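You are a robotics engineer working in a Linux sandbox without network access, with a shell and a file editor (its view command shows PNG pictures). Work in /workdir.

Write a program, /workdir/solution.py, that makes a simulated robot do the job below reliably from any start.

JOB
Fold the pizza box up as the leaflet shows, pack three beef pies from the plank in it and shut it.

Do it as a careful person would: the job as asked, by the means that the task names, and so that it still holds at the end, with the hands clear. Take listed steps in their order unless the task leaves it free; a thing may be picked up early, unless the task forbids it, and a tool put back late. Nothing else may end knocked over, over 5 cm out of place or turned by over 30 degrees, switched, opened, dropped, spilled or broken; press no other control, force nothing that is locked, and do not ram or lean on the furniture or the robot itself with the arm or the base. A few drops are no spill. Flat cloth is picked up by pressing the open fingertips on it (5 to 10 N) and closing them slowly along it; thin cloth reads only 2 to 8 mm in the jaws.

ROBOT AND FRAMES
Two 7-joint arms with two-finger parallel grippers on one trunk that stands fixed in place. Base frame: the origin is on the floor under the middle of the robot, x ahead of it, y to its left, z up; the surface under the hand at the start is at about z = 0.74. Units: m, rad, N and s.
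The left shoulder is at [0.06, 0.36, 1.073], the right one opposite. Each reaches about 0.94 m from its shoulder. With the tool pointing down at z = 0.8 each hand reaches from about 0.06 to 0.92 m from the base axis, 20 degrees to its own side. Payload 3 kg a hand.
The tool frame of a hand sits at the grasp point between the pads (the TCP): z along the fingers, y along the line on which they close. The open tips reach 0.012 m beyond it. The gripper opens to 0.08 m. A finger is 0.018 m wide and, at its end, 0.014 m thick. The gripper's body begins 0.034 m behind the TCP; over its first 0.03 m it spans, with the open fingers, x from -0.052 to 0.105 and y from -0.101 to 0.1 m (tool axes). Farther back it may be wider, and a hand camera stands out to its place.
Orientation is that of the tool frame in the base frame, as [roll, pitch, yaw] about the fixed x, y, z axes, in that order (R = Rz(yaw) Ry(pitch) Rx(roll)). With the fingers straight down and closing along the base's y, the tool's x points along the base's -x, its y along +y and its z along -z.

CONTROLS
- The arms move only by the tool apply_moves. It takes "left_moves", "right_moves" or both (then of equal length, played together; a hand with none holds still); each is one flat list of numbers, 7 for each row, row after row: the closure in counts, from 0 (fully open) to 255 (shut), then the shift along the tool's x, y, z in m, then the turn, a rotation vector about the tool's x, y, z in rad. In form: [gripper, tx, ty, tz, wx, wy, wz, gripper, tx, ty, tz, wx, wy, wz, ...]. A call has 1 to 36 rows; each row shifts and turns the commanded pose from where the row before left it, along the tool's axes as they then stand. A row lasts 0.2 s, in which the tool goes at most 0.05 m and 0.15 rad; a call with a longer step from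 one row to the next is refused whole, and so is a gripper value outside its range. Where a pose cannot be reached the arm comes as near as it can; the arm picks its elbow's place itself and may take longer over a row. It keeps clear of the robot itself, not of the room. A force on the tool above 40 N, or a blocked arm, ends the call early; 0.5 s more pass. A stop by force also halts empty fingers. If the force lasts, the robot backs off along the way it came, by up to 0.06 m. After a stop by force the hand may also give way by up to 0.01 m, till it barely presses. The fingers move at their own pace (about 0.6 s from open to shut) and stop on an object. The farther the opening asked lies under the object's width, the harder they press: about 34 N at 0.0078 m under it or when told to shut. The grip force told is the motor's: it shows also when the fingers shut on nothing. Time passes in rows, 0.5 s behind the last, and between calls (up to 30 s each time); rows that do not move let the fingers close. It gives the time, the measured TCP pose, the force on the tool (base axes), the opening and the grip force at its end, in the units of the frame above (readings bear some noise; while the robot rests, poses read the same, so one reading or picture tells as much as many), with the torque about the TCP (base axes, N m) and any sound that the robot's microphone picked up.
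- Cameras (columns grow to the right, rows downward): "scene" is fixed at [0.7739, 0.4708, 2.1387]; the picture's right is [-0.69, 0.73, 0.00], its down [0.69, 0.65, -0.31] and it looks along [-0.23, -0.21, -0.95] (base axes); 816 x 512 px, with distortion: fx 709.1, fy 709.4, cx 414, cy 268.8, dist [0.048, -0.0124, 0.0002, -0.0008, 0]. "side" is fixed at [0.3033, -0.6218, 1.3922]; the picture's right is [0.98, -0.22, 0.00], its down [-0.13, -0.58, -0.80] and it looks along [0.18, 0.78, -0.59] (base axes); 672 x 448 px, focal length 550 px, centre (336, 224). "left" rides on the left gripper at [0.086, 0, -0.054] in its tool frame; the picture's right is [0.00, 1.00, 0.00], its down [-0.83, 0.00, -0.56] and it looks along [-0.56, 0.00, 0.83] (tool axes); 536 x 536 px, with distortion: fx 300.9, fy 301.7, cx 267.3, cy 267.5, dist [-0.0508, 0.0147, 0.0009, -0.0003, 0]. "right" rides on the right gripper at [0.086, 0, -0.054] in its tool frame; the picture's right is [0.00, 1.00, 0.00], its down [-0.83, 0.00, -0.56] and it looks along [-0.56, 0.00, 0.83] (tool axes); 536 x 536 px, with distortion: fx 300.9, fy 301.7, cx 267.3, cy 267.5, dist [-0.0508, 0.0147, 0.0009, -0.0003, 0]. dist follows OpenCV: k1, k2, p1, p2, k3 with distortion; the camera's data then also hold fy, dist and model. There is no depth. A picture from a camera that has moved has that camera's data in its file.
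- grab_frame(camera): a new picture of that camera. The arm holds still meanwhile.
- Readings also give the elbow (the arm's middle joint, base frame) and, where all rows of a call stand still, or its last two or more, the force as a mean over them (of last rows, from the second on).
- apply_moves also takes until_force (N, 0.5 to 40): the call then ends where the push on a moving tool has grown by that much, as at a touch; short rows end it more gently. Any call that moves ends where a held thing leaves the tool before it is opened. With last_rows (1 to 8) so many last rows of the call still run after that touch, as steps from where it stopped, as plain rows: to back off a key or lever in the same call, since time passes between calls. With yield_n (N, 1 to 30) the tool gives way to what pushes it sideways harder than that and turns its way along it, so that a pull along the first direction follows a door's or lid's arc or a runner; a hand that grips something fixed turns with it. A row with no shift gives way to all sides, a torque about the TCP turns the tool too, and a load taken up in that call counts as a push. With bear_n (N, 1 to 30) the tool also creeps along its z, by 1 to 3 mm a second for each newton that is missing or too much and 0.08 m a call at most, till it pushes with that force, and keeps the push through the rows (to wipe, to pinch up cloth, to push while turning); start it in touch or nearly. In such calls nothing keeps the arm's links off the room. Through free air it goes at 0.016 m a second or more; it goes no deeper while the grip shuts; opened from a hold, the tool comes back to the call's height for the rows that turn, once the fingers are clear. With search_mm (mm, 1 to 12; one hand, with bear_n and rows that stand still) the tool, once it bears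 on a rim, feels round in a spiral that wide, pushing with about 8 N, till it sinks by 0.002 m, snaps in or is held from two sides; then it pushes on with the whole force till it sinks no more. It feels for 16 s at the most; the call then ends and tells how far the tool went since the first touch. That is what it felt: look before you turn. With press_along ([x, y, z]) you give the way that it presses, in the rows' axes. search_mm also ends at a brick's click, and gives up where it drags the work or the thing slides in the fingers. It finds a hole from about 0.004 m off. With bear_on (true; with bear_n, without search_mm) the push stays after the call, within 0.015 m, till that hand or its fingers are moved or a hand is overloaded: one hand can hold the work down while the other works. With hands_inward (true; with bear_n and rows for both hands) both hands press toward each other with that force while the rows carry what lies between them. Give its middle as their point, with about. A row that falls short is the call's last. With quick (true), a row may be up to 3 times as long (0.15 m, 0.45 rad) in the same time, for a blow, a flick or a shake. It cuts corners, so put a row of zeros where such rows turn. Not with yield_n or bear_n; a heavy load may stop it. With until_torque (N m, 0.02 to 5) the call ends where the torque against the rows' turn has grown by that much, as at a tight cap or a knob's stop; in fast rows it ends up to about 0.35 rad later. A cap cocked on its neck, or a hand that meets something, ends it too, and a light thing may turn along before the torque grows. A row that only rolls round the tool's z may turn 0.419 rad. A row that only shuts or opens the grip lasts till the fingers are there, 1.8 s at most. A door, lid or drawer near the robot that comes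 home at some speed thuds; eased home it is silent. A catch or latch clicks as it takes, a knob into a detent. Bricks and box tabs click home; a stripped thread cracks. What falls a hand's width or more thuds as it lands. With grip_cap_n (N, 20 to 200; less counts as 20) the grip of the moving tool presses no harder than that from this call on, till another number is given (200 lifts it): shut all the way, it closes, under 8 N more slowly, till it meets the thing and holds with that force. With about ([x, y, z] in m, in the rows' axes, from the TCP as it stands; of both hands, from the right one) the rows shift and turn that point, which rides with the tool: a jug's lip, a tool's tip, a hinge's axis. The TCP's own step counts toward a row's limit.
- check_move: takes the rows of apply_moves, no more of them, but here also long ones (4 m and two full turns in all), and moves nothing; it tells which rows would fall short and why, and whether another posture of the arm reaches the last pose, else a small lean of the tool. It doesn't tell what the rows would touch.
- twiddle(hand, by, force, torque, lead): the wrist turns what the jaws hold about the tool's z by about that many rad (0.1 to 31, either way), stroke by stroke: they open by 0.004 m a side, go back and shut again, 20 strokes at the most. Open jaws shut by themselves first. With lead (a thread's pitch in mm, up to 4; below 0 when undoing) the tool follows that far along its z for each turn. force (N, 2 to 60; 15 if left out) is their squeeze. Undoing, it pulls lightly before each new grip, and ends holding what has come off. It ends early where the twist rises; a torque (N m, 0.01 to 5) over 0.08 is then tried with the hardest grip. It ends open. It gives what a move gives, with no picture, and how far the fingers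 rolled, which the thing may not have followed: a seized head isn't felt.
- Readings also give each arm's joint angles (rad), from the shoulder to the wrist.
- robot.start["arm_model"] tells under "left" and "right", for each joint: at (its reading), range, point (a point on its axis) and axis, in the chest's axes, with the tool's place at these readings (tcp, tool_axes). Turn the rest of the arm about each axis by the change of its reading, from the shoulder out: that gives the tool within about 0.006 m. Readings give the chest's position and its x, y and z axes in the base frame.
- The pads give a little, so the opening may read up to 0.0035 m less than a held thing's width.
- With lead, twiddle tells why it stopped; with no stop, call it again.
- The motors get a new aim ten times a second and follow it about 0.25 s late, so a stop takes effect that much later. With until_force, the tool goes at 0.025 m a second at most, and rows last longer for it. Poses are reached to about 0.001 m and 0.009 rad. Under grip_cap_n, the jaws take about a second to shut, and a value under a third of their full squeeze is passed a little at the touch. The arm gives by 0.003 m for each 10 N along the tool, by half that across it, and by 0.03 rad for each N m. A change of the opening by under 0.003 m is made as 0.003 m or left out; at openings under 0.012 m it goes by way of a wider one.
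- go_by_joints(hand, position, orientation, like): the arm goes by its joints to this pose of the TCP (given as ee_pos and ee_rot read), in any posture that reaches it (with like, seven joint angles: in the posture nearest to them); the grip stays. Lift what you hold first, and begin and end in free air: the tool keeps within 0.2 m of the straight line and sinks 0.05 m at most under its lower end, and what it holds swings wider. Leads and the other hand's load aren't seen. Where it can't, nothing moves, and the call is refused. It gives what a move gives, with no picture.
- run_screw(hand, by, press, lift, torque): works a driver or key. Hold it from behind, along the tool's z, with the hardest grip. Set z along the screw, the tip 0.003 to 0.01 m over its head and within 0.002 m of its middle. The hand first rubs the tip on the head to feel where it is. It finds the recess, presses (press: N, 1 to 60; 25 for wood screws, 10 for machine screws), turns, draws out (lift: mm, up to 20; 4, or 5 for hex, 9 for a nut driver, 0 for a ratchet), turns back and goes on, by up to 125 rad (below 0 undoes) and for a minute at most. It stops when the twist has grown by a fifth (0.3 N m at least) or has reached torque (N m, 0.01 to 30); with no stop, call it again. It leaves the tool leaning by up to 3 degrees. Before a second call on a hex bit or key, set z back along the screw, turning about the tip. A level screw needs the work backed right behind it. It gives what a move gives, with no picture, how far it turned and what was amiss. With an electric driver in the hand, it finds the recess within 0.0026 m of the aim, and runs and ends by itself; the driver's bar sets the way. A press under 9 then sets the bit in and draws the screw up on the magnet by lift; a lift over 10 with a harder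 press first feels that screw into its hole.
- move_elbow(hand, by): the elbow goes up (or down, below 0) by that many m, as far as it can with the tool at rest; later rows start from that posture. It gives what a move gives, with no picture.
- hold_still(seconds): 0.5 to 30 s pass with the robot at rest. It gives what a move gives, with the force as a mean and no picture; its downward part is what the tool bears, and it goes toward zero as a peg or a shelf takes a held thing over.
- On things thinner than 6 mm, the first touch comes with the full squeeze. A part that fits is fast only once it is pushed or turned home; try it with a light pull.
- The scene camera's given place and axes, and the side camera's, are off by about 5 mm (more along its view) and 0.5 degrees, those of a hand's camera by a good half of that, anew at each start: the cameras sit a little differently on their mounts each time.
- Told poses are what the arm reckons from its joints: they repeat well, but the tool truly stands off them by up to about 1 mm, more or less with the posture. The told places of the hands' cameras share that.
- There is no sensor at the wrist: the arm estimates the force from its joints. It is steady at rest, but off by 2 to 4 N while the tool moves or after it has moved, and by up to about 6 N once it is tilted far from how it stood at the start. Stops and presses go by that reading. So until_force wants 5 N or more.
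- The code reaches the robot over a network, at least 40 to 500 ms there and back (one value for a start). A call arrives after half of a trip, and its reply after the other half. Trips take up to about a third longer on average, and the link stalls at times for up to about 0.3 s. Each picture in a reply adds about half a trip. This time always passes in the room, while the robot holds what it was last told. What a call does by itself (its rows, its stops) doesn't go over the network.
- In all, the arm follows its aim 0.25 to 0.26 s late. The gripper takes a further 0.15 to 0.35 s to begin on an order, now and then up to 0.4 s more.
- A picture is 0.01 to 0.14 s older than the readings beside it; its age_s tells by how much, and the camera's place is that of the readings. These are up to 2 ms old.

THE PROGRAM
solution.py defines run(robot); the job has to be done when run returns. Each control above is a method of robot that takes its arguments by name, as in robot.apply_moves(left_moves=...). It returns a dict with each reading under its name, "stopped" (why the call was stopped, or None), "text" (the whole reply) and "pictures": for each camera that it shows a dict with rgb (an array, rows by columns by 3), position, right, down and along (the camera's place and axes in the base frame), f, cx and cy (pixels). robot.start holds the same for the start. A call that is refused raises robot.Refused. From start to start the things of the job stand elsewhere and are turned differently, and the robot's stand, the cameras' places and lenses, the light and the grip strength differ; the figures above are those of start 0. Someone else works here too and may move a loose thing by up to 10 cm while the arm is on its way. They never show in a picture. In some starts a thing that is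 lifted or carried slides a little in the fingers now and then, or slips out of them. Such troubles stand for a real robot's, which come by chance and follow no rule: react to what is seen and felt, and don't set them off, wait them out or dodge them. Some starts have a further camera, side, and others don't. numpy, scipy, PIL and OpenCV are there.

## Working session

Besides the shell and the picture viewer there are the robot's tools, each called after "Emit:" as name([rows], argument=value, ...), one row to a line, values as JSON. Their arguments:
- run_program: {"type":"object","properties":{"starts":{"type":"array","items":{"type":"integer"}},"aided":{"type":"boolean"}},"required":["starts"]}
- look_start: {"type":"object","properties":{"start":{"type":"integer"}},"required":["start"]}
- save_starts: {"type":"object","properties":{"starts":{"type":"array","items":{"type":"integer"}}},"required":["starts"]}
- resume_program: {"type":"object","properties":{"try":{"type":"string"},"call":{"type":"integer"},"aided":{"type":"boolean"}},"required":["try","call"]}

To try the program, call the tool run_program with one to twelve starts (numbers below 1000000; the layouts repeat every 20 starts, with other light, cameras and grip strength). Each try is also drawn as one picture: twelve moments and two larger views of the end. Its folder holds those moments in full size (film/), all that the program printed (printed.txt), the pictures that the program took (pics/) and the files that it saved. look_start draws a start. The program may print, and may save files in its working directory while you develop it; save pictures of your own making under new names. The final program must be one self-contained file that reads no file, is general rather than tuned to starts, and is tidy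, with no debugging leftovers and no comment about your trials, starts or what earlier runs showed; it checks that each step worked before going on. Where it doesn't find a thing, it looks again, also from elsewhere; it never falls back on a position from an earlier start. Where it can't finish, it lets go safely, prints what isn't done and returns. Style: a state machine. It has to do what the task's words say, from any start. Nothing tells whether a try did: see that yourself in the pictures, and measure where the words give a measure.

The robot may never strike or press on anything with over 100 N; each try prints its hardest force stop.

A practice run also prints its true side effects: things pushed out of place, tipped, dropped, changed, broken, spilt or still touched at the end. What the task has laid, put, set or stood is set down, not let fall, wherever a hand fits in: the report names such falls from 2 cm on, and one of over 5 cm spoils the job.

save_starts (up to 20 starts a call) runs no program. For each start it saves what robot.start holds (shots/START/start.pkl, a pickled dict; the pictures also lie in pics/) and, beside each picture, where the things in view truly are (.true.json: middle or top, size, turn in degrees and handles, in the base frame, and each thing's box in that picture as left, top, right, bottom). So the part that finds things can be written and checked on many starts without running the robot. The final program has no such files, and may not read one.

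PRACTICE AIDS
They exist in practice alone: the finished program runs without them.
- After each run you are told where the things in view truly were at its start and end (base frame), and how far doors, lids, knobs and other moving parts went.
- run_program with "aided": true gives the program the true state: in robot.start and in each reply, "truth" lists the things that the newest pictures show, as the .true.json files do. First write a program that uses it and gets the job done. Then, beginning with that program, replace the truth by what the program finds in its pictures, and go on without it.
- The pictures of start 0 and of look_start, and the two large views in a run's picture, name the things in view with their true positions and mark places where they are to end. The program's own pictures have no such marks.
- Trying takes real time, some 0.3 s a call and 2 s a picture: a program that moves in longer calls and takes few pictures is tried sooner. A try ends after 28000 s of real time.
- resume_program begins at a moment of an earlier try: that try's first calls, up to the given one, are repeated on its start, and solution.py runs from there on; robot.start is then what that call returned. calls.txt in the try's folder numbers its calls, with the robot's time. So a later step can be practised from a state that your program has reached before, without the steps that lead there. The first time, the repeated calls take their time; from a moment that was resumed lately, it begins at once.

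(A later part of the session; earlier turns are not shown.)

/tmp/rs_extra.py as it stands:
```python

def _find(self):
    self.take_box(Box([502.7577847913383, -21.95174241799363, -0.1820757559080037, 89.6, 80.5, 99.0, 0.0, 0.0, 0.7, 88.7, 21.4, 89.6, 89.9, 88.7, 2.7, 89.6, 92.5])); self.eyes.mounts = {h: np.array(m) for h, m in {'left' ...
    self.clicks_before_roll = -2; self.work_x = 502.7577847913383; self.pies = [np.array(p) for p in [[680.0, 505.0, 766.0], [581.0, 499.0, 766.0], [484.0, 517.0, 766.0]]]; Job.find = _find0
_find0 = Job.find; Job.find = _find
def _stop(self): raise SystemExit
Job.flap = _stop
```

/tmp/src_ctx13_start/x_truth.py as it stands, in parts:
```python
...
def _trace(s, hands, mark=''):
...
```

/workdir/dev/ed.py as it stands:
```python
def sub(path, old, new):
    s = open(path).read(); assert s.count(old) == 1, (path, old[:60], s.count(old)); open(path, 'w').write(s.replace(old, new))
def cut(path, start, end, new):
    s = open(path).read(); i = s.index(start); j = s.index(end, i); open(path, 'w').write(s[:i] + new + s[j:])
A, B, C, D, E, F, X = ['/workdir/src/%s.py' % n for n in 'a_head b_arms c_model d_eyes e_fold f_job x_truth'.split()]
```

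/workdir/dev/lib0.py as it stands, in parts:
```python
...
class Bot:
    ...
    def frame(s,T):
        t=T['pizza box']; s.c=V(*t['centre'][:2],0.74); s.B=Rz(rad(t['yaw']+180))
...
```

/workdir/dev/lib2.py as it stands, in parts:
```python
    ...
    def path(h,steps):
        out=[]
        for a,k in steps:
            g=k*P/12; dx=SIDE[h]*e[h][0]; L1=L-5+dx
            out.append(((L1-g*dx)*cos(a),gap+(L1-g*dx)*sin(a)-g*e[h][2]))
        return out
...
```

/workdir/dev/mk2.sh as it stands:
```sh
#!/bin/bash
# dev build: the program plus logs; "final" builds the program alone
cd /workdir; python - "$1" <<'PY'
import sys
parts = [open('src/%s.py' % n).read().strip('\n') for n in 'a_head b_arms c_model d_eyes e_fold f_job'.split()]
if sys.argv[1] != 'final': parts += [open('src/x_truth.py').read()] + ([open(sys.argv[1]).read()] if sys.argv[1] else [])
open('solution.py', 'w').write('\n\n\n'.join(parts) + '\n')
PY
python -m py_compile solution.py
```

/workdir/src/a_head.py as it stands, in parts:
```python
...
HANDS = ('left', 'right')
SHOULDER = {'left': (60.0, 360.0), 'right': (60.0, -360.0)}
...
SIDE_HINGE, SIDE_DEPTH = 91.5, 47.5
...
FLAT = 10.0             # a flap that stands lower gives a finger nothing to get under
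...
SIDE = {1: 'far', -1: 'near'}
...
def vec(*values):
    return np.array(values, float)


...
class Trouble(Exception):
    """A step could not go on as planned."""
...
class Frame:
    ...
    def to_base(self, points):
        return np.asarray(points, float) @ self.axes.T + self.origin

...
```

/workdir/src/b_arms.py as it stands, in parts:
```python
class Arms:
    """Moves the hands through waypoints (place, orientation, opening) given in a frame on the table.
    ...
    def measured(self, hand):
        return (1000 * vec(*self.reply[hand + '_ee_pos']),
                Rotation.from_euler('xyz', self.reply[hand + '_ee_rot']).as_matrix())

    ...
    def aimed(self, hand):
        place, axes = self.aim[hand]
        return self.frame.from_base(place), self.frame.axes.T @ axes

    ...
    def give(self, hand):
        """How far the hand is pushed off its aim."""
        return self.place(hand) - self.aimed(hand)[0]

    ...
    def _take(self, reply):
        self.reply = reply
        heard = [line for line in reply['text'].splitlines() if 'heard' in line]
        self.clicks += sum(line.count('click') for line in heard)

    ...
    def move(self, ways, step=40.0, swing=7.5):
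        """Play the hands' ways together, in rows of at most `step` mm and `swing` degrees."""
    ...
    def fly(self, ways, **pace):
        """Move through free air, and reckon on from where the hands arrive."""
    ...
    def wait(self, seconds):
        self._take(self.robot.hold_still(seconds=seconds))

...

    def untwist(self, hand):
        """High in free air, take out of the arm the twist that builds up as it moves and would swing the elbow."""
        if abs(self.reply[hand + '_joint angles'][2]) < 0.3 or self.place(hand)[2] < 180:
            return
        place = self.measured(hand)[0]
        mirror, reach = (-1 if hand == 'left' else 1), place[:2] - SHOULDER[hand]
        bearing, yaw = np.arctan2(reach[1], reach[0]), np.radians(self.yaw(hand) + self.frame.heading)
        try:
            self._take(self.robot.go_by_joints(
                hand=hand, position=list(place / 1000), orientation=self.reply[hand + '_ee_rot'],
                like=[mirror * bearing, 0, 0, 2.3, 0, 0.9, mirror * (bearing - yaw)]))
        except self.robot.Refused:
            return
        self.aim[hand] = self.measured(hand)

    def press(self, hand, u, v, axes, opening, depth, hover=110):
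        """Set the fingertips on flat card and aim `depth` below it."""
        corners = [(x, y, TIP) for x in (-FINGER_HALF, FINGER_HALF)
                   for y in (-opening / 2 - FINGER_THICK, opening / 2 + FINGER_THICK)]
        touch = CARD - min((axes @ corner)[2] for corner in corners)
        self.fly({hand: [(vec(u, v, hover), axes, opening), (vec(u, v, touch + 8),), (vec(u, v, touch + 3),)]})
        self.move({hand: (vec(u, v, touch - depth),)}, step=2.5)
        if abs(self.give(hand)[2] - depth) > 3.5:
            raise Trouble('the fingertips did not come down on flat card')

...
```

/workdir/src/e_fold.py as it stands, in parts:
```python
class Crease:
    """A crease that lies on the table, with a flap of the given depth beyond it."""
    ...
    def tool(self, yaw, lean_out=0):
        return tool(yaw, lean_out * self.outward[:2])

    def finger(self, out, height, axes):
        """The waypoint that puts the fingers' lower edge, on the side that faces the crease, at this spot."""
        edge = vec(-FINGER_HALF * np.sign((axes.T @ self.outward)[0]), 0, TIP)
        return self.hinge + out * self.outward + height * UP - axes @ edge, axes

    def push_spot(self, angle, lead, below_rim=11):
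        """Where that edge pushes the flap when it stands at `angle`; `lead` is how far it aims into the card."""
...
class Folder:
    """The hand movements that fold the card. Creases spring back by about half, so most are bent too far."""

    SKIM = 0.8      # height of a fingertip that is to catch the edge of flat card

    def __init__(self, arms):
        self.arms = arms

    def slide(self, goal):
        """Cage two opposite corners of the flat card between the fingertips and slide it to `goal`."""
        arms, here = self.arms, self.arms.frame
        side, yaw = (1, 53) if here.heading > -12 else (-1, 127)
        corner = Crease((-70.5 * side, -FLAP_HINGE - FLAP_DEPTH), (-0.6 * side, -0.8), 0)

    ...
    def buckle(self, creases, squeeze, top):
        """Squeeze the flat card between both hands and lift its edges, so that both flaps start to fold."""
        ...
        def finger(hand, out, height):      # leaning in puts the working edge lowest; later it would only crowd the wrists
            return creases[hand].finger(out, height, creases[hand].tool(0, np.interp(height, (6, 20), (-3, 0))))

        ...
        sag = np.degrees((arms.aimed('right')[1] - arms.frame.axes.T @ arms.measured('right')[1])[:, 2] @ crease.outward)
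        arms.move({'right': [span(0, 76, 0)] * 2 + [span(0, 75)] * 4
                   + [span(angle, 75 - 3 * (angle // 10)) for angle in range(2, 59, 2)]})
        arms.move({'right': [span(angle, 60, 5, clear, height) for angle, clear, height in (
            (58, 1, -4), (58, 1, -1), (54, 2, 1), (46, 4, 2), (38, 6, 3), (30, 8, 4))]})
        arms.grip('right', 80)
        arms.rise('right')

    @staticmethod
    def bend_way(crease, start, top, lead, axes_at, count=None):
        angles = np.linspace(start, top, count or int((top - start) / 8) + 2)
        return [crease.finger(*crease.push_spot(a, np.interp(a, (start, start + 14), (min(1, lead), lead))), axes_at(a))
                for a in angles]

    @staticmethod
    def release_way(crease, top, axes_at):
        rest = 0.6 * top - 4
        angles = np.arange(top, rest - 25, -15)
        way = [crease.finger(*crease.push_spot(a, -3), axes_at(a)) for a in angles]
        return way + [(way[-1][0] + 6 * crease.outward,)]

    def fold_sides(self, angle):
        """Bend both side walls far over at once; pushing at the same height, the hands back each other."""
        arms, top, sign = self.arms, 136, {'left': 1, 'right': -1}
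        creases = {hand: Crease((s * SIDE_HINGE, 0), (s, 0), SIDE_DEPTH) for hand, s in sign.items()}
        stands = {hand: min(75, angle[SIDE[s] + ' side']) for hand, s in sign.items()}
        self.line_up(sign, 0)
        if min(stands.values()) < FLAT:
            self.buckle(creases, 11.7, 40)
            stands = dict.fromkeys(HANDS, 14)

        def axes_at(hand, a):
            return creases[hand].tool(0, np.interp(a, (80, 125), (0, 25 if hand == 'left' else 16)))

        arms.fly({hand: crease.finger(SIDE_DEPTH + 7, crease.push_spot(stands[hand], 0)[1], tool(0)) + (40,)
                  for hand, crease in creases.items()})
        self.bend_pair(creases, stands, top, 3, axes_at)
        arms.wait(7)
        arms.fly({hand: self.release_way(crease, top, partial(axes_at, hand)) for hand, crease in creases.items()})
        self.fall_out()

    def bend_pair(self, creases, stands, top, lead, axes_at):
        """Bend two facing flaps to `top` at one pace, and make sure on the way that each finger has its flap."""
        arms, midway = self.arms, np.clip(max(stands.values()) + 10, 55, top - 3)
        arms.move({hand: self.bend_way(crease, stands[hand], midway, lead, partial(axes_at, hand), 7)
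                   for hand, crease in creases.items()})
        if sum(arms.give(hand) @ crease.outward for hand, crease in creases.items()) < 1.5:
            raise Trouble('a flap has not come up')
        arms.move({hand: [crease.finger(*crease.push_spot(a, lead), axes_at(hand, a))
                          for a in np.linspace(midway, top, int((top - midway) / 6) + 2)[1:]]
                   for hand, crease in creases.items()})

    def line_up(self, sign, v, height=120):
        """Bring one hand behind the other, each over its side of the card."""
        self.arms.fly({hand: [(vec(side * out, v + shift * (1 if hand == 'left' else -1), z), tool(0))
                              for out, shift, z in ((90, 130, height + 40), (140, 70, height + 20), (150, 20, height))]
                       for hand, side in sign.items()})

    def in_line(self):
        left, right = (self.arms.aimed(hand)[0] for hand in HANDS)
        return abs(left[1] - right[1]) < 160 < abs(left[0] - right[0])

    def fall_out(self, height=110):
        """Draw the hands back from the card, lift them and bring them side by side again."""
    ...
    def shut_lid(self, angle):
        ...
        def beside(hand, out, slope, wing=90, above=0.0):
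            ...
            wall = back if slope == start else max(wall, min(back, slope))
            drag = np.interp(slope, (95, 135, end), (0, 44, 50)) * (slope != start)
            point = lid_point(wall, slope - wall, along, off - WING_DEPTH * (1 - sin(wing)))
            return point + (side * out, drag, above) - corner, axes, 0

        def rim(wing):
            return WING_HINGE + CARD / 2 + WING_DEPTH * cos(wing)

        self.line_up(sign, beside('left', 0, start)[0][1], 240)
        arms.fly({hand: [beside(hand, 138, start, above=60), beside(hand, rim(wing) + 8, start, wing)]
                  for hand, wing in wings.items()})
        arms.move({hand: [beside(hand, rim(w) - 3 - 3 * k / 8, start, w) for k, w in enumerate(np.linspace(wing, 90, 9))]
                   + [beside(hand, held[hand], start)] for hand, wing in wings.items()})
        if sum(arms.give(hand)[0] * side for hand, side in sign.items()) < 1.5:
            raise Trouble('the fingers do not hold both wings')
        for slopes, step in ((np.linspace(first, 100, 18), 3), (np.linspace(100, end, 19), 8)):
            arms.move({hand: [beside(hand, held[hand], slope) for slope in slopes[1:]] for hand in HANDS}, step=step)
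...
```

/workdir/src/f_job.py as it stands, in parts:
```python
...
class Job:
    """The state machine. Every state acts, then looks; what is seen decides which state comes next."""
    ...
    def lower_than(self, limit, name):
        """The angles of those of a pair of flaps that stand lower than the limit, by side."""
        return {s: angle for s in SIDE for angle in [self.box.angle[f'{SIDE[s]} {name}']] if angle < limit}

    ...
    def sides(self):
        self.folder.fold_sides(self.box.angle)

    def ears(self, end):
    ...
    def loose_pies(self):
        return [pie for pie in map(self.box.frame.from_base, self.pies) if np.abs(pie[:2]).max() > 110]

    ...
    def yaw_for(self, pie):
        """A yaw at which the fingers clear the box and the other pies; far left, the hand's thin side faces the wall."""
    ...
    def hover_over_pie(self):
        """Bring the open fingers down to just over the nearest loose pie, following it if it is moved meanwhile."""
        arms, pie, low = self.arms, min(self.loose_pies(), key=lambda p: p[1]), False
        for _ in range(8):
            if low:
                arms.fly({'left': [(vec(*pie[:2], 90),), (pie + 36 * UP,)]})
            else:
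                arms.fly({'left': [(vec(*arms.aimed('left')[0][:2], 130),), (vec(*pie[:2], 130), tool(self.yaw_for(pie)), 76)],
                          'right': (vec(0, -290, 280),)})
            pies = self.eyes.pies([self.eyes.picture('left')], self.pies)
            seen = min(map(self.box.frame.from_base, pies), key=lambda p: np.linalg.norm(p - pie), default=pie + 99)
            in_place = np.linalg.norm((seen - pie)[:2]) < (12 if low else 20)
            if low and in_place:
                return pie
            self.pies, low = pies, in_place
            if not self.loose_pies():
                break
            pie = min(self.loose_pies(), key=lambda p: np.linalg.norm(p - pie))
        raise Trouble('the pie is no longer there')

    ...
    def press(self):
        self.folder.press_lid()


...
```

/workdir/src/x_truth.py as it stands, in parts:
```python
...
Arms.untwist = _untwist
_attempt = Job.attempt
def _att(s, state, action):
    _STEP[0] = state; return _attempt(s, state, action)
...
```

View /workdir/runs/130_start133/film.png

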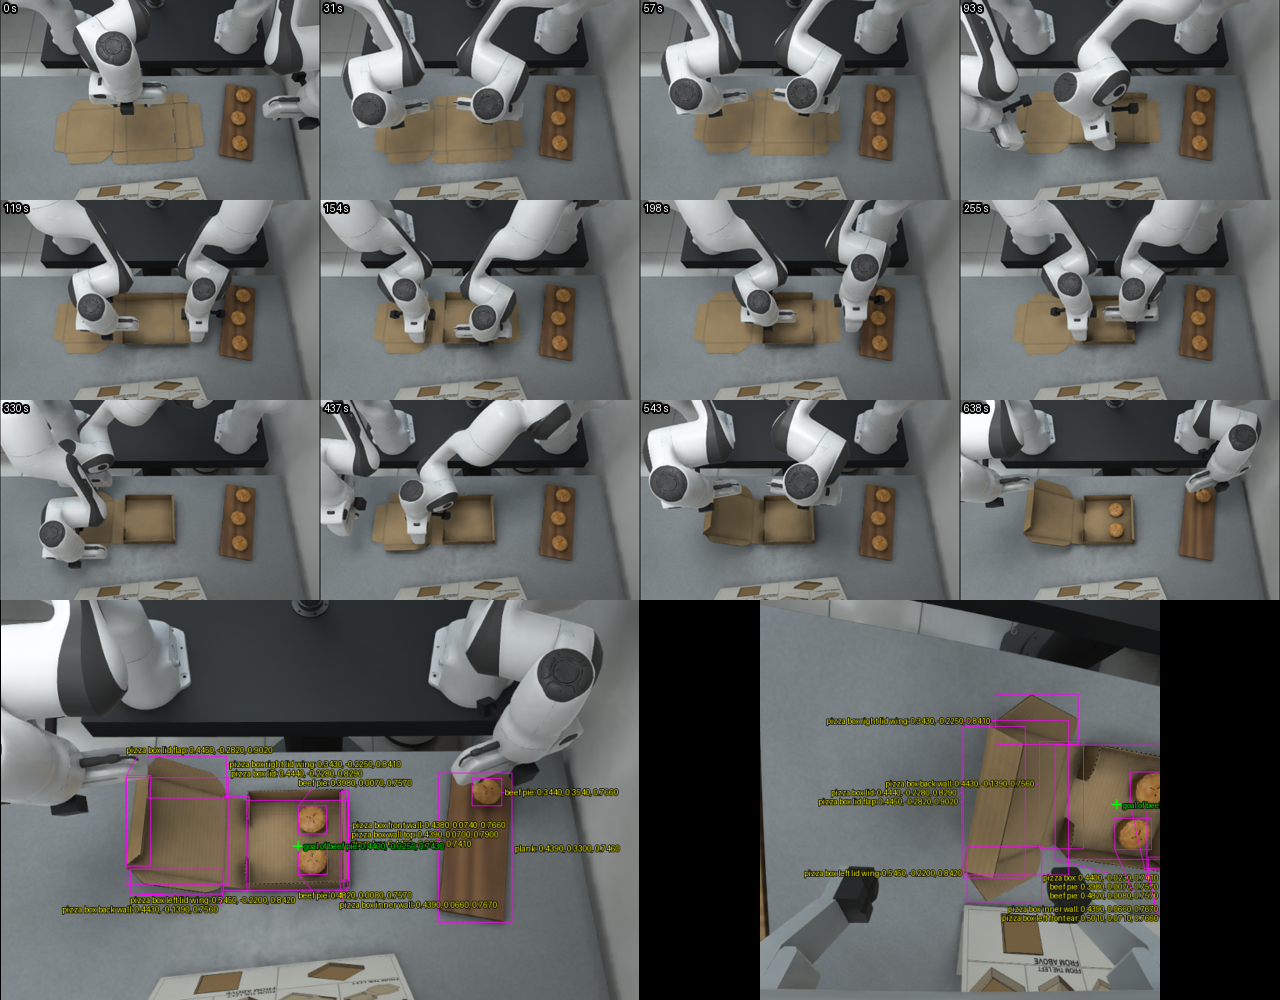

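```bash
cd /workdir && for s in 60 67 74 64 133; do echo "== $s"; grep -B2 -A1 "^STOP" runs/130_start$s/trace.txt | head -9 | cut -c1-210; done; echo; grep -B3 -A3 "STOP" runs/130_start71/trace.txt | cut -c1-230 | head -24; echo; for d in runs/130_* runs/117_*; do echo -n "$d "; grep -E "hover_over_pie|carry|pack" $d/trace.txt | grep -o " y[0-9]* " | tr -d ' y' | sort -n | tail -1; done
```

```text
== 60
292 line_up/start_wings l[-148 -226 120] e[1.9 -1.2 0.1] F[-1 1 1] w80.0 g0 r[149 -266 120] e[-0.7 -1 -0.1] F[1 0 0] w80.0 g0 elb 25 -19 y145 q3 0.2 0.2 
294 feel_table/buckle l[-138 -245 15] e[0.4 0 -0.5] F[1 1 -1] w40.0 g0 r[138 -245 15] e[-0 -0.1 -0.6] F[0 -1 1] w40.0 g0 elb 34 -22 y103 q3 0.2 0.1 
STOP 295 feel_table/buckle l[-138 -245 13] e[0 0 0] F[-1 3 1] w40.0 g0 r[138 -245 13] e[0 0 0] F[-0 -0 0] w39.9 g0 elb 33 -23 y102 q3 0.2 0.1 
296 back_out/let_go l[-138 -245 15] e[-0 0.2 -0.1] F[-1 2 -2] w40.0 g0 r[138 -245 15] e[0 -0.3 0.3] F[1 1 -2] w40.0 g0 elb 33 -23 y103 q3 0.2 0.1 
== 67
91 line_up/fold_sides l[151 21 119] e[0.6 1.3 -0.6] F[-1 0 1] w79.5 g0 r[-150 -19 120] e[0.3 0.9 0.3] F[-1 1 -1] w80.0 g0 elb 13 1 y231 q3 0.1 0.1 
93 feel_table/buckle l[153 0 16] e[0.6 0.2 0.4] F[0 -1 0] w39.5 g0 r[-153 -1 15] e[-0.3 -0.7 -0.3] F[-2 0 -0] w40.0 g0 elb 10 -14 y197 q3 0.1 0.1 
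STOP 95 feel_table/buckle l[152 0 13] e[0 0 0] F[-0 -1 0] w39.5 g0 r[-153 -0 13] e[0 0 0] F[-2 0 -1] w40.0 g0 elb 9 -15 y196 q3 0.1 0.1 
96 back_out/let_go l[154 0 16] e[0.8 -0.1 0 ] F[-0 -1 -0] w39.5 g0 r[-153 -0 15] e[-0.2 0.4 0 ] F[-1 2 -1] w40.0 g0 elb 10 -14 y197 q3 0.1 0.1 
== 74
35 table_reaches/place l[0 -0 121] e[0.1 -0.3 1.2] F[1 2 2] w0.0 g30 r[130 -300 200] e[-0.2 -0.2 0 ] F[-1 0 0] w79.9 g0 elb 2 -0 y294 q3 0.4 -0.0 
37 table_reaches/place l[1 0 16] e[0.7 0.3 -0.2] F[0 0 2] w0.0 g30 elb 32 -0 y233 q3 0.1 -0.0 
STOP 38 table_reaches/place l[-1 0 12] e[0 0 0] F[0 1 2] w9.9 g0 elb 32 -0 y230 q3 0.1 -0.0 
40 back_out/let_go l[-167 -60 16] e[0.6 -0.1 0.1] F[-0 1 2] w0.0 g0 elb 32 -0 y233 q3 0.1 -0.0 
== 64
151 press/fold_ears r[ 0 -175 15] e[0.2 -0.1 9 ] F[-7 -3 25] w79.6 g0 elb 0 -26 y323 q3 0.0 0.1 
152 fold_ears/ears l[121 149 28] e[0.5 0.2 0.6] F[-1 2 1] w0.0 g24 elb 8 -26 y267 q3 0.0 0.1 
STOP 155 fold_ears/ears l[48 110 35] e[0 0 0] F[-2 -1 1] w0.0 g24 elb 13 -25 y255 q3 0.1 0.1 fFe=91 fS=89
157 back_out/let_go l[53 125 36] e[-0.2 0.6 0.2] F[-1 -1 1] w0.0 g24 r[-0 -176 27] e[0.4 -0.4 8.8] F[-1 0 -0] w79.6 g0 elb 11 -26 y260 q3 0.1 0.1 fFe=70 fS=86
== 133
388 feel_table/lift_edge r[ 0 -378 13] e[0.2 0.4 3.1] F[-2 1 8] w19.6 g0 elb 54 14 y153 q3 0.3 -0.1 
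390 lift_edge/fold_flap r[-0 -373 16] e[-0.3 -5.6 -0.6] F[1 -15 -1] w19.8 g0 elb 54 17 y154 q3 0.3 -0.2 flap=3
STOP 393 lift_edge/fold_flap r[-1 -367 36] e[0 0 0] F[0 -1 -2] w19.9 g0 elb 54 15 y154 q3 0.3 -0.2 flap=16
395 back_out/let_go l[ 2 -180 27] e[1.8 -0 8.5] F[-2 0 -1] w80.0 g0 r[ 1 -366 22] e[0.7 0.6 1.7] F[-0 -1 0] w19.9 g0 elb 55 16 y157 q3 0.3 -0.2 flap=10
--
413 press/hold_lid l[ 0 -179 19] e[0.2 0.8 -0.2] F[-1 1 -0] w80.0 g0 elb 61 -6 y159 q3 0.3 -0.2 
415 press/hold_lid l[ 1 -180 16] e[0.8 0.4 8.9] F[-3 6 17] w79.8 g0 elb 60 -6 y157 q3 0.3 -0.2 
STOP 417 fold_flap/flap r[-0 -380 13] e[0 0 0] F[-1 -0 -1] w20.5 g0 elb 59 4 y157 q3 0.3 0.1 
418 back_out/let_go l[ 1 -180 29] e[0.5 -0.3 9.9] F[-1 0 -0] w80.0 g0 elb 60 4 y161 q3 0.3 0.1 

3 view/find l[49 162 281] e[-0.8 2.2 0.6] F[-0 1 0] w79.9 g0 r[50 -160 281] e[0 -0.1 0.7] F[0 -2 0] w79.9 g0 elb 9 -6 y333 q3 0.3 0.0 
9 view/find l[21 59 199] e[0.8 -0.6 -0.6] F[-0 1 0] w79.9 g0 r[20 -230 199] e[-0.5 0.3 -0.7] F[-1 1 -2] w79.9 g0 elb 7 -12 y255 q3 0.2 -0.0 
14 view/find l[21 40 188] e[1.1 0 -1.5] F[-0 -2 1] w79.9 g0 r[20 -300 190] e[0.5 0.4 0.1] F[1 -1 -1] w79.9 g0 elb 31 -4 y290 q3 0.4 -0.1 
STOP 19 view/find l[37 112 181] e[0 0 0] F[-1 1 2] w79.9 g0 r[20 -224 190] e[0 0 0] F[0 -2 0] w79.9 g0 elb 14 -0 y273 q3 0.2 0.1 
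25 view/look l[70 20 201] e[-0.1 0.4 0.8] F[-1 -1 1] w79.9 g0 r[70 -280 200] e[-0.1 0.3 0.5] F[2 -1 -2] w79.9 g0 elb 13 -3 y250 q3 0.3 -0.1 
29 view/look l[0 70 199] e[0.2 -0.2 -0.6] F[-1 1 1] w79.9 g0 r[ 0 -219 199] e[0.3 0.6 -0.8] F[2 -1 -2] w79.9 g0 elb 5 -10 y264 q3 0.2 -0.0 
34 table_reaches/place l[-0 0 119] e[-0.1 0.5 -1 ] F[-1 0 0] w0.0 g25 r[129 -301 200] e[-0.6 -0.6 -0.3] F[1 -2 -2] w79.9 g0 elb 14 -12 y274 q3 0.3 -0.1 
--
660 view/look l[70 19 270] e[-0.2 -0.6 0.5] F[-1 -1 2] w79.9 g0 r[70 -279 270] e[0 0.8 -0.4] F[-0 -1 0] w79.9 g0 elb 7 -19 y237 q3 0.3 0.1 
664 view/look l[-0 70 269] e[-0.3 0.4 -0.8] F[1 1 0] w79.9 g0 r[-0 -221 270] e[-0 -0.7 0 ] F[-0 -3 0] w79.9 g0 elb 22 -10 y281 q3 0.2 0.2 
   pies [595.  17. 766.] [557. -43. 766.] [513.  11. 766.] true [514.  10. 757.] [597.  16. 757.] [558. -45. 757.]
STOP 669 line_up/shut_lid l[-146 -208 247] e[0 0 0] F[-0 1 2] w79.9 g0 r[150 -266 239] e[0 0 0] F[-1 -2 0] w79.9 g0 elb 28 -48 y177 q3 0.3 0.5 
671 fall_out/let_go l[-75 -78 292] e[0.6 0.6 0.8] F[-1 1 1] w79.9 g0 r[75 -396 284] e[-0.8 -0.5 -0.5] F[-1 -3 -3] w79.9 g0 elb 15 -23 y251 q3 0.2 0.4 
674 view/look l[70 19 271] e[-0 -0.6 0.8] F[-2 0 2] w79.9 g0 r[70 -279 270] e[0.4 1.2 -0.1] F[1 -1 -0] w79.9 g0 elb 8 -48 y237 q3 0.3 0.5 
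679 view/look l[0 70 270] e[0.1 -0 -0.1] F[-1 1 1] w79.9 g0 r[ 1 -220 271] e[1.2 0.4 0.8] F[-0 -2 -0] w79.9 g0 elb 23 -34 y282 q3 0.2 0.6 
   untwist right 0.6 -> -0.0 in 3.4 s None
STOP 686 line_up/shut_lid l[-147 -207 246] e[0 0 0] F[-0 -0 1] w79.9 g0 r[150 -264 240] e[0 0 0] F[1 -1 -2] w79.9 g0 elb 29 -38 y178 q3 0.3 0.4 
688 fall_out/let_go l[-76 -77 290] e[-0.4 0.7 -0.8] F[-1 0 1] w79.9 g0 r[76 -395 285] e[-0.4 -0.6 0 ] F[0 -1 -2] w79.9 g0 elb 16 -20 y252 q3 0.2 0.4 
692 view/look l[70 20 270] e[-0 0.4 0.1] F[-1 0 1] w79.9 g0 r[71 -280 271] e[0.6 0 0.6] F[2 -0 -0] w79.9 g0 elb 8 -40 y238 q3 0.3 0.4 
696 view/look l[-0 70 269] e[-0.3 -0 -1.1] F[0 1 2] w79.9 g0 r[-0 -220 270] e[-0.3 0.1 0 ] F[2 -3 0] w79.9 g0 elb 24 -25 y283 q3 0.2 0.5 

runs/130_start133 430
runs/130_start60 414
runs/130_start61 383
runs/130_start62 436
runs/130_start64 362
runs/130_start65 365
runs/130_start67 370
runs/130_start70 runs/130_start71 363
runs/130_start74 374
runs/130_start76 405
runs/130_start79 372
runs/117_start32 388
runs/117_start37 416
runs/117_start38 387
runs/117_start39 366
runs/117_start40 414
runs/117_start41 381
runs/117_start43 390
runs/117_start44 361
runs/117_start46 407
runs/117_start48 374
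runs/117_start49 349
runs/117_start55 429
```

```bash
cd /workdir && grep -A1 STOP runs/130_start71/log.txt | cut -c1-420; tail -22 runs/130_start71/trace.txt | cut -c1-250; grep -h -E "line_up/shut_lid" runs/130_*/trace.txt runs/117_*/trace.txt | cut -c1-200
```

```text
STOP 19 view/find l[37 112 181] e[0 0 0] F[-1 1 2] w79.9 g0 r[20 -224 190] e[0 0 0] F[0 -2 0] w79.9 g0 elb 14 -0 y273 q3 0.2 0.1 
     left hand out of reach, approached as far as the arm can: row 22 (row 22: the arm is stretched; short by 0.003 m and 0.087 rad)
--
STOP 669 line_up/shut_lid l[-146 -208 247] e[0 0 0] F[-0 1 2] w79.9 g0 r[150 -266 239] e[0 0 0] F[-1 -2 0] w79.9 g0 elb 28 -48 y177 q3 0.3 0.5 
     left hand out of reach, approached as far as the arm can: row 11 (row 11: the arm would meet the other arm; short by 0.019 m and 0.0 rad)
--
STOP 686 line_up/shut_lid l[-147 -207 246] e[0 0 0] F[-0 -0 1] w79.9 g0 r[150 -264 240] e[0 0 0] F[1 -1 -2] w79.9 g0 elb 29 -38 y178 q3 0.3 0.4 
     left hand out of reach, approached as far as the arm can: row 11 (row 11: the arm would meet the other arm; short by 0.019 m and 0.0 rad)
688 fall_out/let_go l[-76 -77 290] e[-0.4 0.7 -0.8] F[-1 0 1] w79.9 g0 r[76 -395 285] e[-0.4 -0.6 0 ] F[0 -1 -2] w79.9 g0 elb 16 -20 y252 q3 0.2 0.4 
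692 view/look l[70 20 270] e[-0 0.4 0.1] F[-1 0 1] w79.9 g0 r[71 -280 271] e[0.6 0 0.6] F[2 -0 -0] w79.9 g0 elb 8 -40 y238 q3 0.3 0.4 
696 view/look l[-0 70 269] e[-0.3 -0 -1.1] F[0 1 2] w79.9 g0 r[-0 -220 270] e[-0.3 0.1 0 ] F[2 -3 0] w79.9 g0 elb 24 -25 y283 q3 0.2 0.5 
   untwist right 0.5 -> 0.0 in 3.3 s None
703 line_up/shut_lid l[-149 -226 242] e[1.2 -0.4 2.1] F[-1 1 -0] w79.9 g0 r[150 -265 241] e[0 0.7 0.6] F[2 -3 0] w79.9 g0 elb 31 -65 y166 q3 0.3 0.6 
705 shut_lid/shut l[-143 -255 142] e[-0.3 0.9 -0.1] F[-0 0 1] w0.0 g23 r[139 -254 145] e[0.1 -1.1 -0.1] F[2 -1 -1] w0.0 g25 elb 15 -77 y127 q3 0.2 0.6 
708 shut_lid/shut l[-102 -247 155] e[-3.9 -1.7 0.4] F[-10 -1 2] w0.0 g23 r[98 -247 155] e[3.1 -1.4 0.9] F[12 -3 -1] w0.0 g25 elb 13 -84 y132 q3 0.2 0.6 nW=90 fW=100
716 shut_lid/shut l[-101 -161 200] e[-3.3 -1.2 1 ] F[-9 -3 3] w0.0 g24 r[97 -161 200] e[1.6 -0.7 1.3] F[8 -1 -1] w0.0 g25 elb 15 -83 y193 q3 0.2 0.7 nW=98 lid=9 back=58
723 shut_lid/shut l[-101 -71 199] e[-3.2 -1.1 -0.3] F[-7 -2 3] w0.0 g24 r[96 -70 200] e[1.4 -0.3 0.8] F[5 -3 1] w0.0 g25 elb 10 -88 y241 q3 0.2 0.7 lid=34 back=65
731 shut_lid/shut l[-101 93 70] e[-3.4 -0.8 -1.9] F[-9 -1 3] w0.0 g23 r[96 92 71] e[1.3 -1.8 -0.4] F[11 -4 -0] w0.0 g25 elb 4 -68 y255 q3 -0.1 0.6 fW=98 lid=75
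733 shut_lid/shut l[-131 94 70] e[-1.1 -0 -1.5] F[-0 0 1] w0.0 g23 r[127 93 70] e[-3 -0.4 -1.4] F[2 -3 -1] w0.0 g26 elb 2 -18 y254 q3 -0.1 0.5 nW=87 fW=87
735 fall_out/shut_lid l[-77 150 157] e[-1.4 0.1 -2.6] F[-1 1 -0] w0.0 g23 r[75 -36 159] e[-1.1 0.1 -1.2] F[1 -2 -2] w0.0 g25 elb 6 -76 y313 q3 0.2 0.6 back=90
741 view/look l[70 22 272] e[0.1 1.7 1.6] F[-2 -1 1] w79.6 g0 r[71 -279 270] e[1.1 0.8 0.5] F[2 -1 -1] w79.9 g0 elb 11 -33 y241 q3 0.3 0.3 
746 view/look l[-0 69 270] e[-0.3 -0.8 0.1] F[-0 1 2] w79.6 g0 r[-1 -222 270] e[-0.5 -1.8 -0.4] F[1 -2 -2] w79.9 g0 elb 26 -19 y285 q3 0.2 0.4 
751 view/look l[70 19 269] e[0.2 -1.1 -0.6] F[-1 1 2] w79.6 g0 r[70 -280 270] e[0.2 0.4 -0.3] F[1 -2 -1] w79.9 g0 elb 11 -31 y263 q3 0.3 0.3 
754 view/look l[-0 71 270] e[-0.3 0.6 -0.1] F[-0 1 0] w79.6 g0 r[-1 -220 270] e[-0.9 -0 -0.4] F[1 -2 -0] w79.9 g0 elb 20 -22 y301 q3 0.2 0.4 
   untwist right 0.4 -> 0.1 in 2.8 s None
759 press_lid/press l[1 59 115] e[1 -1 -0.3] F[-1 0 1] w39.6 g0 elb 19 -6 y283 q3 0.2 0.1 
762 press_lid/press l[0 60 64] e[0.1 0.4 4.6] F[-1 1 8] w39.6 g0 elb 21 -6 y271 q3 0.1 0.1 lid=90
769 rise/press_lid l[-1 61 150] e[-0.8 1.2 0 ] F[1 0 -0] w39.6 g0 elb 15 -6 y291 q3 0.2 0.1 
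772 view/look l[70 21 271] e[-0.3 0.9 1.4] F[-2 1 2] w79.6 g0 r[71 -280 270] e[0.9 0.1 0.5] F[0 -0 -1] w79.9 g0 elb 10 -12 y264 q3 0.3 -0.0 
776 view/look l[0 69 270] e[0.4 -0.6 -0.3] F[-1 1 2] w79.6 g0 r[-1 -220 270] e[-0.6 -0.2 -0.5] F[-0 -1 -1] w79.9 g0 elb 21 -6 y301 q3 0.2 0.1 
579 line_up/shut_lid l[-151 -224 239] e[-0.8 -0.4 -1 ] F[-1 2 0] w80.0 g0 r[151 -263 240] e[1.1 1.1 -0.4] F[1 -1 -0] w79.8 g0 elb 41 -2 y191 q3 0.4 0.1 
583 line_up/shut_lid l[-150 -225 240] e[-0.5 -0.7 0.3] F[0 -0 2] w80.1 g0 r[149 -266 240] e[-1.2 -1.2 0.4] F[-1 -0 1] w79.8 g0 elb 41 -7 y183 q3 0.4 0.2 
635 line_up/shut_lid l[-149 -224 239] e[1 -0.2 -0.8] F[-0 -1 1] w80.1 g0 r[150 -264 239] e[-0.3 -0.4 -0.6] F[-0 1 2] w79.8 g0 elb 34 -8 y179 q3 0.3 0.1 
597 line_up/shut_lid l[-150 -230 241] e[-0.2 0 1 ] F[-2 0 -1] w80.0 g0 r[150 -271 240] e[0.2 -0.6 0.1] F[-1 1 -1] w80.0 g0 elb 0 -0 y169 q3 0.0 0.0 
637 line_up/shut_lid l[-151 -224 239] e[-0.6 -0.4 -0.5] F[0 -1 0] w79.8 g0 r[150 -263 238] e[-0.3 0.4 -1.9] F[-2 -1 2] w80.0 g0 elb -3 2 y173 q3 -0.0 -0.1 
672 line_up/shut_lid l[-150 -223 240] e[0.4 -0.6 0.1] F[-0 1 0] w80.0 g0 r[149 -262 238] e[-0.8 0.2 -1.6] F[-2 1 -1] w80.0 g0 elb 36 -1 y171 q3 0.3 0.0 
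STOP 669 line_up/shut_lid l[-146 -208 247] e[0 0 0] F[-0 1 2] w79.9 g0 r[150 -266 239] e[0 0 0] F[-1 -2 0] w79.9 g0 elb 28 -48 y177 q3 0.3 0.5 
STOP 686 line_up/shut_lid l[-147 -207 246] e[0 0 0] F[-0 -0 1] w79.9 g0 r[150 -264 240] e[0 0 0] F[1 -1 -2] w79.9 g0 elb 29 -38 y178 q3 0.3 0.4 
703 line_up/shut_lid l[-149 -226 242] e[1.2 -0.4 2.1] F[-1 1 -0] w79.9 g0 r[150 -265 241] e[0 0.7 0.6] F[2 -3 0] w79.9 g0 elb 31 -65 y166 q3 0.3 0.6 
634 line_up/shut_lid l[-150 -224 240] e[-0.4 -0 0 ] F[1 0 1] w79.9 g0 r[150 -265 240] e[0.1 -0.3 0.3] F[0 2 -1] w79.5 g0 elb 36 -1 y192 q3 0.4 0.1 
682 line_up/shut_lid l[-150 -222 240] e[0.3 -1 0 ] F[0 2 1] w79.9 g0 r[150 -261 241] e[0.1 -0.4 0.8] F[-1 -1 -0] w79.9 g0 elb 42 -4 y189 q3 0.4 0.1 
593 line_up/shut_lid l[-150 -222 240] e[0.2 -0.1 0.5] F[-0 -0 0] w79.9 g0 r[150 -263 241] e[-0.2 -0.3 0.6] F[-0 -3 -0] w79.5 g0 elb 8 -2 y178 q3 0.1 0.1 
722 line_up/shut_lid l[-149 -225 239] e[1.2 -1.1 -1.3] F[-0 -0 1] w79.9 g0 r[150 -264 239] e[-0.3 -0.1 -0.6] F[-0 -0 0] w79.9 g0 elb 39 -4 y181 q3 0.4 0.1 
669 line_up/shut_lid l[-150 -222 240] e[-0.1 -0.9 0.1] F[1 -0 -1] w80.0 g0 r[149 -262 238] e[-0.6 -0.8 -1.8] F[1 -0 -2] w79.8 g0 elb 22 -1 y172 q3 0.2 0.1 
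640 line_up/shut_lid l[-151 -223 240] e[-0.7 0.2 -0.4] F[1 -2 0] w79.9 g0 r[150 -263 240] e[-0.3 0.4 -0.4] F[-1 -0 -1] w79.7 g0 elb 45 -0 y196 q3 0.5 -0.0 
670 line_up/shut_lid l[-150 -222 240] e[-0.4 -0.8 0.1] F[-1 1 0] w79.7 g0 r[150 -260 238] e[0 0.6 -1.7] F[-1 1 1] w79.6 g0 elb 20 -2 y187 q3 0.2 0.0 
743 line_up/shut_lid l[-150 -224 240] e[-0.2 0.1 -0.4] F[-0 -0 -0] w79.8 g0 r[151 -265 240] e[0.9 -1.2 0.1] F[1 1 0] w79.6 g0 elb 41 1 y189 q3 0.4 -0.0 
680 line_up/shut_lid l[-151 -223 240] e[-0.7 0.3 -0.4] F[-0 -0 1] w79.6 g0 r[150 -264 240] e[-0.1 -0.5 -0.3] F[-1 2 -1] w80.0 g0 elb 41 -1 y182 q3 0.4 0.0 
566 line_up/shut_lid l[-151 -222 240] e[-0.5 0.4 -0.2] F[-0 -0 1] w79.9 g0 r[150 -262 240] e[0.1 0.2 0.1] F[1 -1 0] w79.7 g0 elb 15 -3 y180 q3 0.1 0.1 
709 line_up/shut_lid l[-149 -224 240] e[0.5 -0.4 -0.1] F[-0 1 0] w79.8 g0 r[150 -264 240] e[0.3 -0.1 -0.3] F[0 -1 -2] w80.0 g0 elb 4 1 y176 q3 0.1 -0.0 
663 line_up/shut_lid l[-150 -222 239] e[0.5 0 -0.7] F[3 -3 -3] w79.9 g0 r[150 -263 240] e[0.5 -0.5 -0.3] F[1 -1 1] w80.1 g0 elb 50 0 y198 q3 0.5 -0.0 
766 line_up/shut_lid l[-150 -232 240] e[-0.3 -0.4 -0.3] F[-2 0 -1] w79.4 g0 r[151 -273 240] e[0.6 -1.5 0.3] F[1 1 -1] w79.4 g0 elb 36 -3 y168 q3 0.3 0.1 
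581 line_up/shut_lid l[-150 -225 239] e[0.2 -0.4 -0.7] F[-2 0 -0] w80.0 g0 r[150 -265 240] e[-0.1 -0.3 -0.4] F[0 0 3] w80.0 g0 elb 12 -4 y178 q3 0.1 0.1 
634 line_up/shut_lid l[-150 -223 240] e[0.1 -1 0.1] F[-1 -0 2] w79.9 g0 r[150 -262 238] e[-0.5 0.1 -1.5] F[-1 -0 0] w79.9 g0 elb 68 -0 y205 q3 0.7 0.1 
```

```bash
cd /workdir && python - <<'PY'
import sys; sys.path.insert(0,'dev')
from ed import *
cut(B, "    def untwist(self, hand):", "    def press(self, hand,", '''    def swing(self, hand, place, axes):
        """Go by the joints to a pose in free air, if the arm can, and arrive with the elbow in the arm's plane."""
        place, axes = self.frame.to_base(place), self.frame.axes @ axes
        mirror, reach = (-1 if hand == 'left' else 1), place[:2] - SHOULDER[hand]
        bearing, yaw = np.arctan2(reach[1], reach[0]), np.arctan2(-axes[0, 1], axes[1, 1])
        try:
            self._take(self.robot.go_by_joints(
                hand=hand, position=list(place / 1000), orientation=list(Rotation.from_matrix(axes).as_euler('xyz')),
                like=[mirror * bearing, 0, 0, 2.3, 0, 0.9, mirror * (bearing - yaw)]))
        except self.robot.Refused:
            return
        self.aim[hand] = self.measured(hand)
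        if self.reply['stopped']:
            raise Trouble(self.reply['stopped'])

    def untwist(self, hand):
        """High in free air, take out of the arm the twist that builds up as it moves and would swing the elbow."""
        if abs(self.reply[hand + '_joint angles'][2]) > 0.3 and self.place(hand)[2] > 180:
            self.swing(hand, *self.aimed(hand))

''')
sub(F, """        arms, pie, low = self.arms, min(self.loose_pies(), key=lambda p: p[1]), False
""", """        arms, pie, low = self.arms, min(self.loose_pies(), key=lambda p: p[1]), False
        arms.swing('left', vec(*pie[:2], 130), tool(self.yaw_for(pie)))
""")
sub(F, """        self.folder.fold_sides(self.box.angle)
""", """        low = self.lower_than(68, 'side')
        if len(low) == 1:
            self.folder.fold_side(*low.popitem())
        else:
            self.folder.fold_sides(self.box.angle)
""")
cut(E, "    def fold_sides(self, angle):", "    def line_up(self, sign,", '''    @staticmethod
    def over_wall(crease, angle):
        """The hand leans out as a side wall goes over, which keeps the wrists apart."""
        return crease.tool(0, np.interp(angle, (80, 125), (0, 25 if crease.outward[0] > 0 else 16)))

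    def fold_sides(self, angle):
        """Bend both side walls far over at once; pushing at the same height, the hands back each other."""
        arms, top, sign = self.arms, self.WALL_BEND, {'left': 1, 'right': -1}
        creases = {hand: Crease((s * SIDE_HINGE, 0), (s, 0), SIDE_DEPTH) for hand, s in sign.items()}
        leans = {hand: partial(self.over_wall, crease) for hand, crease in creases.items()}
        stands = {hand: angle[SIDE[s] + ' side'] for hand, s in sign.items()}
        self.line_up(sign, 0)
        if min(stands.values()) < FLAT:
            self.buckle(creases, 11.7, 40)
            stands = dict.fromkeys(HANDS, 14)
        midway = max(55, max(stands.values()) + 25)
        arms.fly({hand: crease.finger(SIDE_DEPTH + 7, crease.push_spot(stands[hand], 0)[1], tool(0)) + (40,)
                  for hand, crease in creases.items()})
        arms.move({hand: self.bend_way(crease, stands[hand], midway, 3, leans[hand], 7) for hand, crease in creases.items()})
        if sum(arms.give(hand) @ crease.outward for hand, crease in creases.items()) < 1.5:
            raise Trouble('a wall has not come up')
        arms.move({hand: [crease.finger(*crease.push_spot(a, 3), leans[hand](a))
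                          for a in np.linspace(midway, top, int((top - midway) / 6) + 2)[1:]]
                   for hand, crease in creases.items()})
        arms.wait(7)
        arms.fly({hand: self.release_way(crease, top, leans[hand]) for hand, crease in creases.items()})
        self.fall_out()

    def fold_side(self, side, start):
        """Bend one side wall far over, while the other hand backs the card at the foot of the wall that stands."""
        arms, top, (hand, backer) = self.arms, self.WALL_BEND, HANDS[::side]
        crease, other = (Crease((s * SIDE_HINGE, 0), (s, 0), SIDE_DEPTH) for s in (side, -side))
        lean = partial(self.over_wall, crease)

        def foot(out):
            return other.finger(out, 9, other.tool(0, 12)) + (40,)

        self.line_up({'left': 1, 'right': -1}, 0)
        arms.fly({hand: crease.finger(SIDE_DEPTH + 7, crease.push_spot(start, 0)[1], tool(0)) + (40,), backer: foot(45)})
        arms.move({backer: foot(-1)}, step=8)
        arms.move({hand: self.bend_way(crease, start, top, 3, lean)}, step=6)
        arms.wait(7)
        arms.fly({hand: self.release_way(crease, top, lean), backer: [foot(-1), foot(3), foot(8), foot(30)]})
        self.fall_out()

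''')
sub(E, "    SKIM = 0.8      # height of a fingertip that is to catch the edge of flat card\n", "    SKIM = 0.8          # height of a fingertip that is to catch the edge of flat card\n    WALL_BEND = 136     # from so far over, a side wall springs back to nearly upright\n")
sub(E, "self.line_up(sign, beside('left', 0, start)[0][1], 240)", "self.line_up(sign, *beside('left', 0, start, above=60)[0][1:])")
sub(X, "_attempt = Job.attempt\n", """_swing0 = Arms.swing
def _swing(s, hand, *a):
    _swing0(s, hand, *a); _trace(s, [hand], 'swing ')
Arms.swing = _swing
_attempt = Job.attempt
""")
PY
cat > /tmp/stop_front.py <<'E'
def _stop(self): raise SystemExit
Job.front_ears = _stop
E
python dev/rs.py 130_start70 sides:0 /tmp/stop_front.py
```

```text
call 73 [514. -18.   0.  -1.   1.   0.  -0.   0.   1.  87.   2.  -0.  -9.  67.
   0.   0.   1.]
```

Emit:
resume_program(try="130_start70", call=73, aided=true)

```text
start 70: the program ran to its end; ended at 265 s after 59 calls; force stops 0; side effects: none; picture: runs/131_start70/film.png
truly, at the start (base frame, m): pizza box middle [0.606, 0.196, 0.741], turned 171.0 degrees; beef pie middle [0.68, 0.505, 0.766], turned -94.0 degrees; pizza box inside top [0.606, 0.194, 0.743], turned 171.0 degrees; beef pie middle [0.581, 0.499, 0.766], turned -54.0 degrees; beef pie middle [0.484, 0.517, 0.766], turned -14.0 degrees; pizza box back wall middle [0.588, 0.077, 0.741], turned to -0.0 degrees (shut 90.0, open 0.0); pizza box lid middle [0.57, -0.037, 0.741], turned to 0.0 degrees (shut 90.0, open 0.0); pizza box left lid wing middle [0.674, -0.057, 0.741], turned to 0.0 degrees (shut 90.0, open 0.0); pizza box left back ear middle [0.702, 0.06, 0.741], turned to 0.0 degrees (shut 90.0, open 0.0); pizza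 box right lid wing middle [0.465, -0.024, 0.741], turned to 0.0 degrees (shut 90.0, open 0.0); pizza box right back ear middle [0.474, 0.095, 0.741], turned to 0.0 degrees (shut 90.0, open 0.0); pizza box lid flap middle [0.553, -0.147, 0.741], turned to 0.0 degrees (shut 90.0, open 0.0); pizza box left side middle [0.72, 0.178, 0.741], turned to 0.0 degrees (shut 90.0, open 0.0); pizza box right side middle [0.492, 0.214, 0.741], turned to 0.0 degrees (shut 90.0, open 0.0); plank middle [0.581, 0.505, 0.746], turned 86.0 degrees; box leaflet middle [0.875, 0.22, 0.873], turned -92.0 degrees
truly, at the end (base frame, m): pizza box middle [0.519, -0.019, 0.742], turned -180.0 degrees; beef pie middle [0.68, 0.505, 0.766], turned -94.0 degrees; pizza box inside top [0.519, -0.021, 0.743], turned -180.0 degrees; beef pie middle [0.581, 0.499, 0.766], turned -54.0 degrees; beef pie middle [0.484, 0.517, 0.766], turned -14.0 degrees; pizza box lid middle [0.52, -0.256, 0.741], turned to -0.0 degrees (shut 90.0, open 0.0); pizza box front wall middle [0.519, 0.101, 0.742], turned to 0.0 degrees (shut 90.0, open 0.0); pizza box right front ear middle [0.42, 0.103, 0.764], turned to -0.8 degrees (shut 90.0, open 0.0); pizza box left front ear middle [0.62, 0.103, 0.764], turned to -9.8 degrees (shut 90.0, open 0.0); pizza box left side middle [0.616, -0.019, 0.765], turned to 77.6 degrees (shut 90.0, open 0.0); pizza box right side middle [0.421, -0.02, 0.765], turned to 73.7 degrees (shut 90.0, open 0.0); pizza box wall top middle [0.519, 0.129, 0.742], turned to -0.3 degrees (shut 90.0, open 0.0); pizza box back wall middle [0.52, -0.14, 0.741], turned to 0.0 degrees (shut 90.0, open 0.0); pizza box right back ear middle [0.447, -0.112, 0.772], turned to 92.5 degrees (shut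 90.0, open 0.0); pizza box left back ear middle [0.59, -0.111, 0.771], turned to 92.5 degrees (shut 90.0, open 0.0); pizza box inner wall middle [0.519, 0.156, 0.741], turned to 0.3 degrees (shut 90.0, open 0.0)
truly, parts that move: pizza box back wall turns from 90 (shut) to 0 (open) degrees: -0 at the start, -0.6 to -0 on the way, 0 at the end; pizza box lid turns from 90 (shut) to 0 (open) degrees: 0 at the start, 0 to 0.5 on the way, -0 at the end; pizza box left lid wing turns from 90 (shut) to 0 (open) degrees: 0 at the start, 0 to 0.1 on the way, 0.1 at the end; pizza box left back ear turns from 90 (shut) to 0 (open) degrees: 0 at the start, -25.3 to 157.9 on the way, 92.5 at the end; pizza box right lid wing turns from 90 (shut) to 0 (open) degrees: 0 at the start, 0 to 0.2 on the way, 0.2 at the end; pizza box right back ear turns from 90 (shut) to 0 (open) degrees: 0 at the start, -6.5 to 157.3 on the way, 92.5 at the end; pizza box lid flap turns from 90 (shut) to 0 (open) degrees: 0 at the start, 0 to 0 on the way, 0 at the end; pizza box left side turns from 90 (shut) to 0 (open) degrees: 0 at the start, 0 to 146.8 on the way, 77.6 at the end
```

```bash
cd /workdir && R=$(ls -d runs/* | sort -V | tail -1); cat $R/log.txt | cut -c1-200; grep -E "fold_side|STOP" $R/trace.txt | cut -c1-240; cat > /tmp/stop_none.py <<'E'
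E
python dev/rs.py 130_start133 pack:1 /tmp/stop_none.py
```

```text
find          t=147 box 514 -18 0.3 fS=87 fW=2 fFe=-10 fBe=-9 nS=67
sides         t=178 box 519 -18 -0.2 nS=82
back_ears     t=220 box 520 -19 -0.1 fS=80 fBe=-6 nS=76 nBe=9 !TRUE [ 0.2  0.6 -0.3] fBe=91 nBe=91
back_ears     t=262 box 519 -19 -0.1 fS=78 fBe=92 nS=74 nBe=92
151 line_up/fold_side l[150 21 120] e[0.2 1.1 0 ] F[-0 1 1] w79.9 g0 r[-149 -20 119] e[0.6 -0 -0.6] F[0 0 1] w79.6 g0 elb 22 -14 y242 q3 0.2 0.4 
152 fold_side/sides r[-155 0 46] e[-0.1 0.3 0.4] F[0 2 1] w39.6 g0 l[148 -1 21] e[0.1 -0.7 1.7] F[-1 0 2] w40.0 g0 elb 33 -37 y222 q3 0.2 0.2 
154 fold_side/sides l[101 1 17] e[-0.9 0.7 -1.9] F[1 1 2] w40.0 g0 elb 40 -37 y225 q3 0.2 0.2 
158 fold_side/sides r[-77 0 38] e[-1.1 0.1 2.9] F[-7 0 6] w39.6 g0 elb 39 27 y225 q3 0.2 -0.3 fS=88 nS=137 nBe=-2 nFe=-2
168 fold_side/sides r[-133 -0 43] e[0.3 -0.4 -0 ] F[2 1 0] w39.6 g0 l[133 1 17] e[-0.3 0.8 -2.1] F[-1 1 0] w40.0 g0 elb 35 -36 y223 q3 0.2 0.2 fS=86 nS=82
170 fall_out/fold_side l[75 131 140] e[-0.6 0.2 -0.1] F[0 -1 1] w40.0 g0 r[-76 -131 139] e[-0.4 -0.2 -0.9] F[-0 1 0] w39.6 g0 elb 16 -3 y293 q3 0.1 0.2 
call 299 [441. -23.   1.  90.  80.  99.  36.   5. 105.  89.  43.  90.  87.  89.
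  39.  90.  91.]
```

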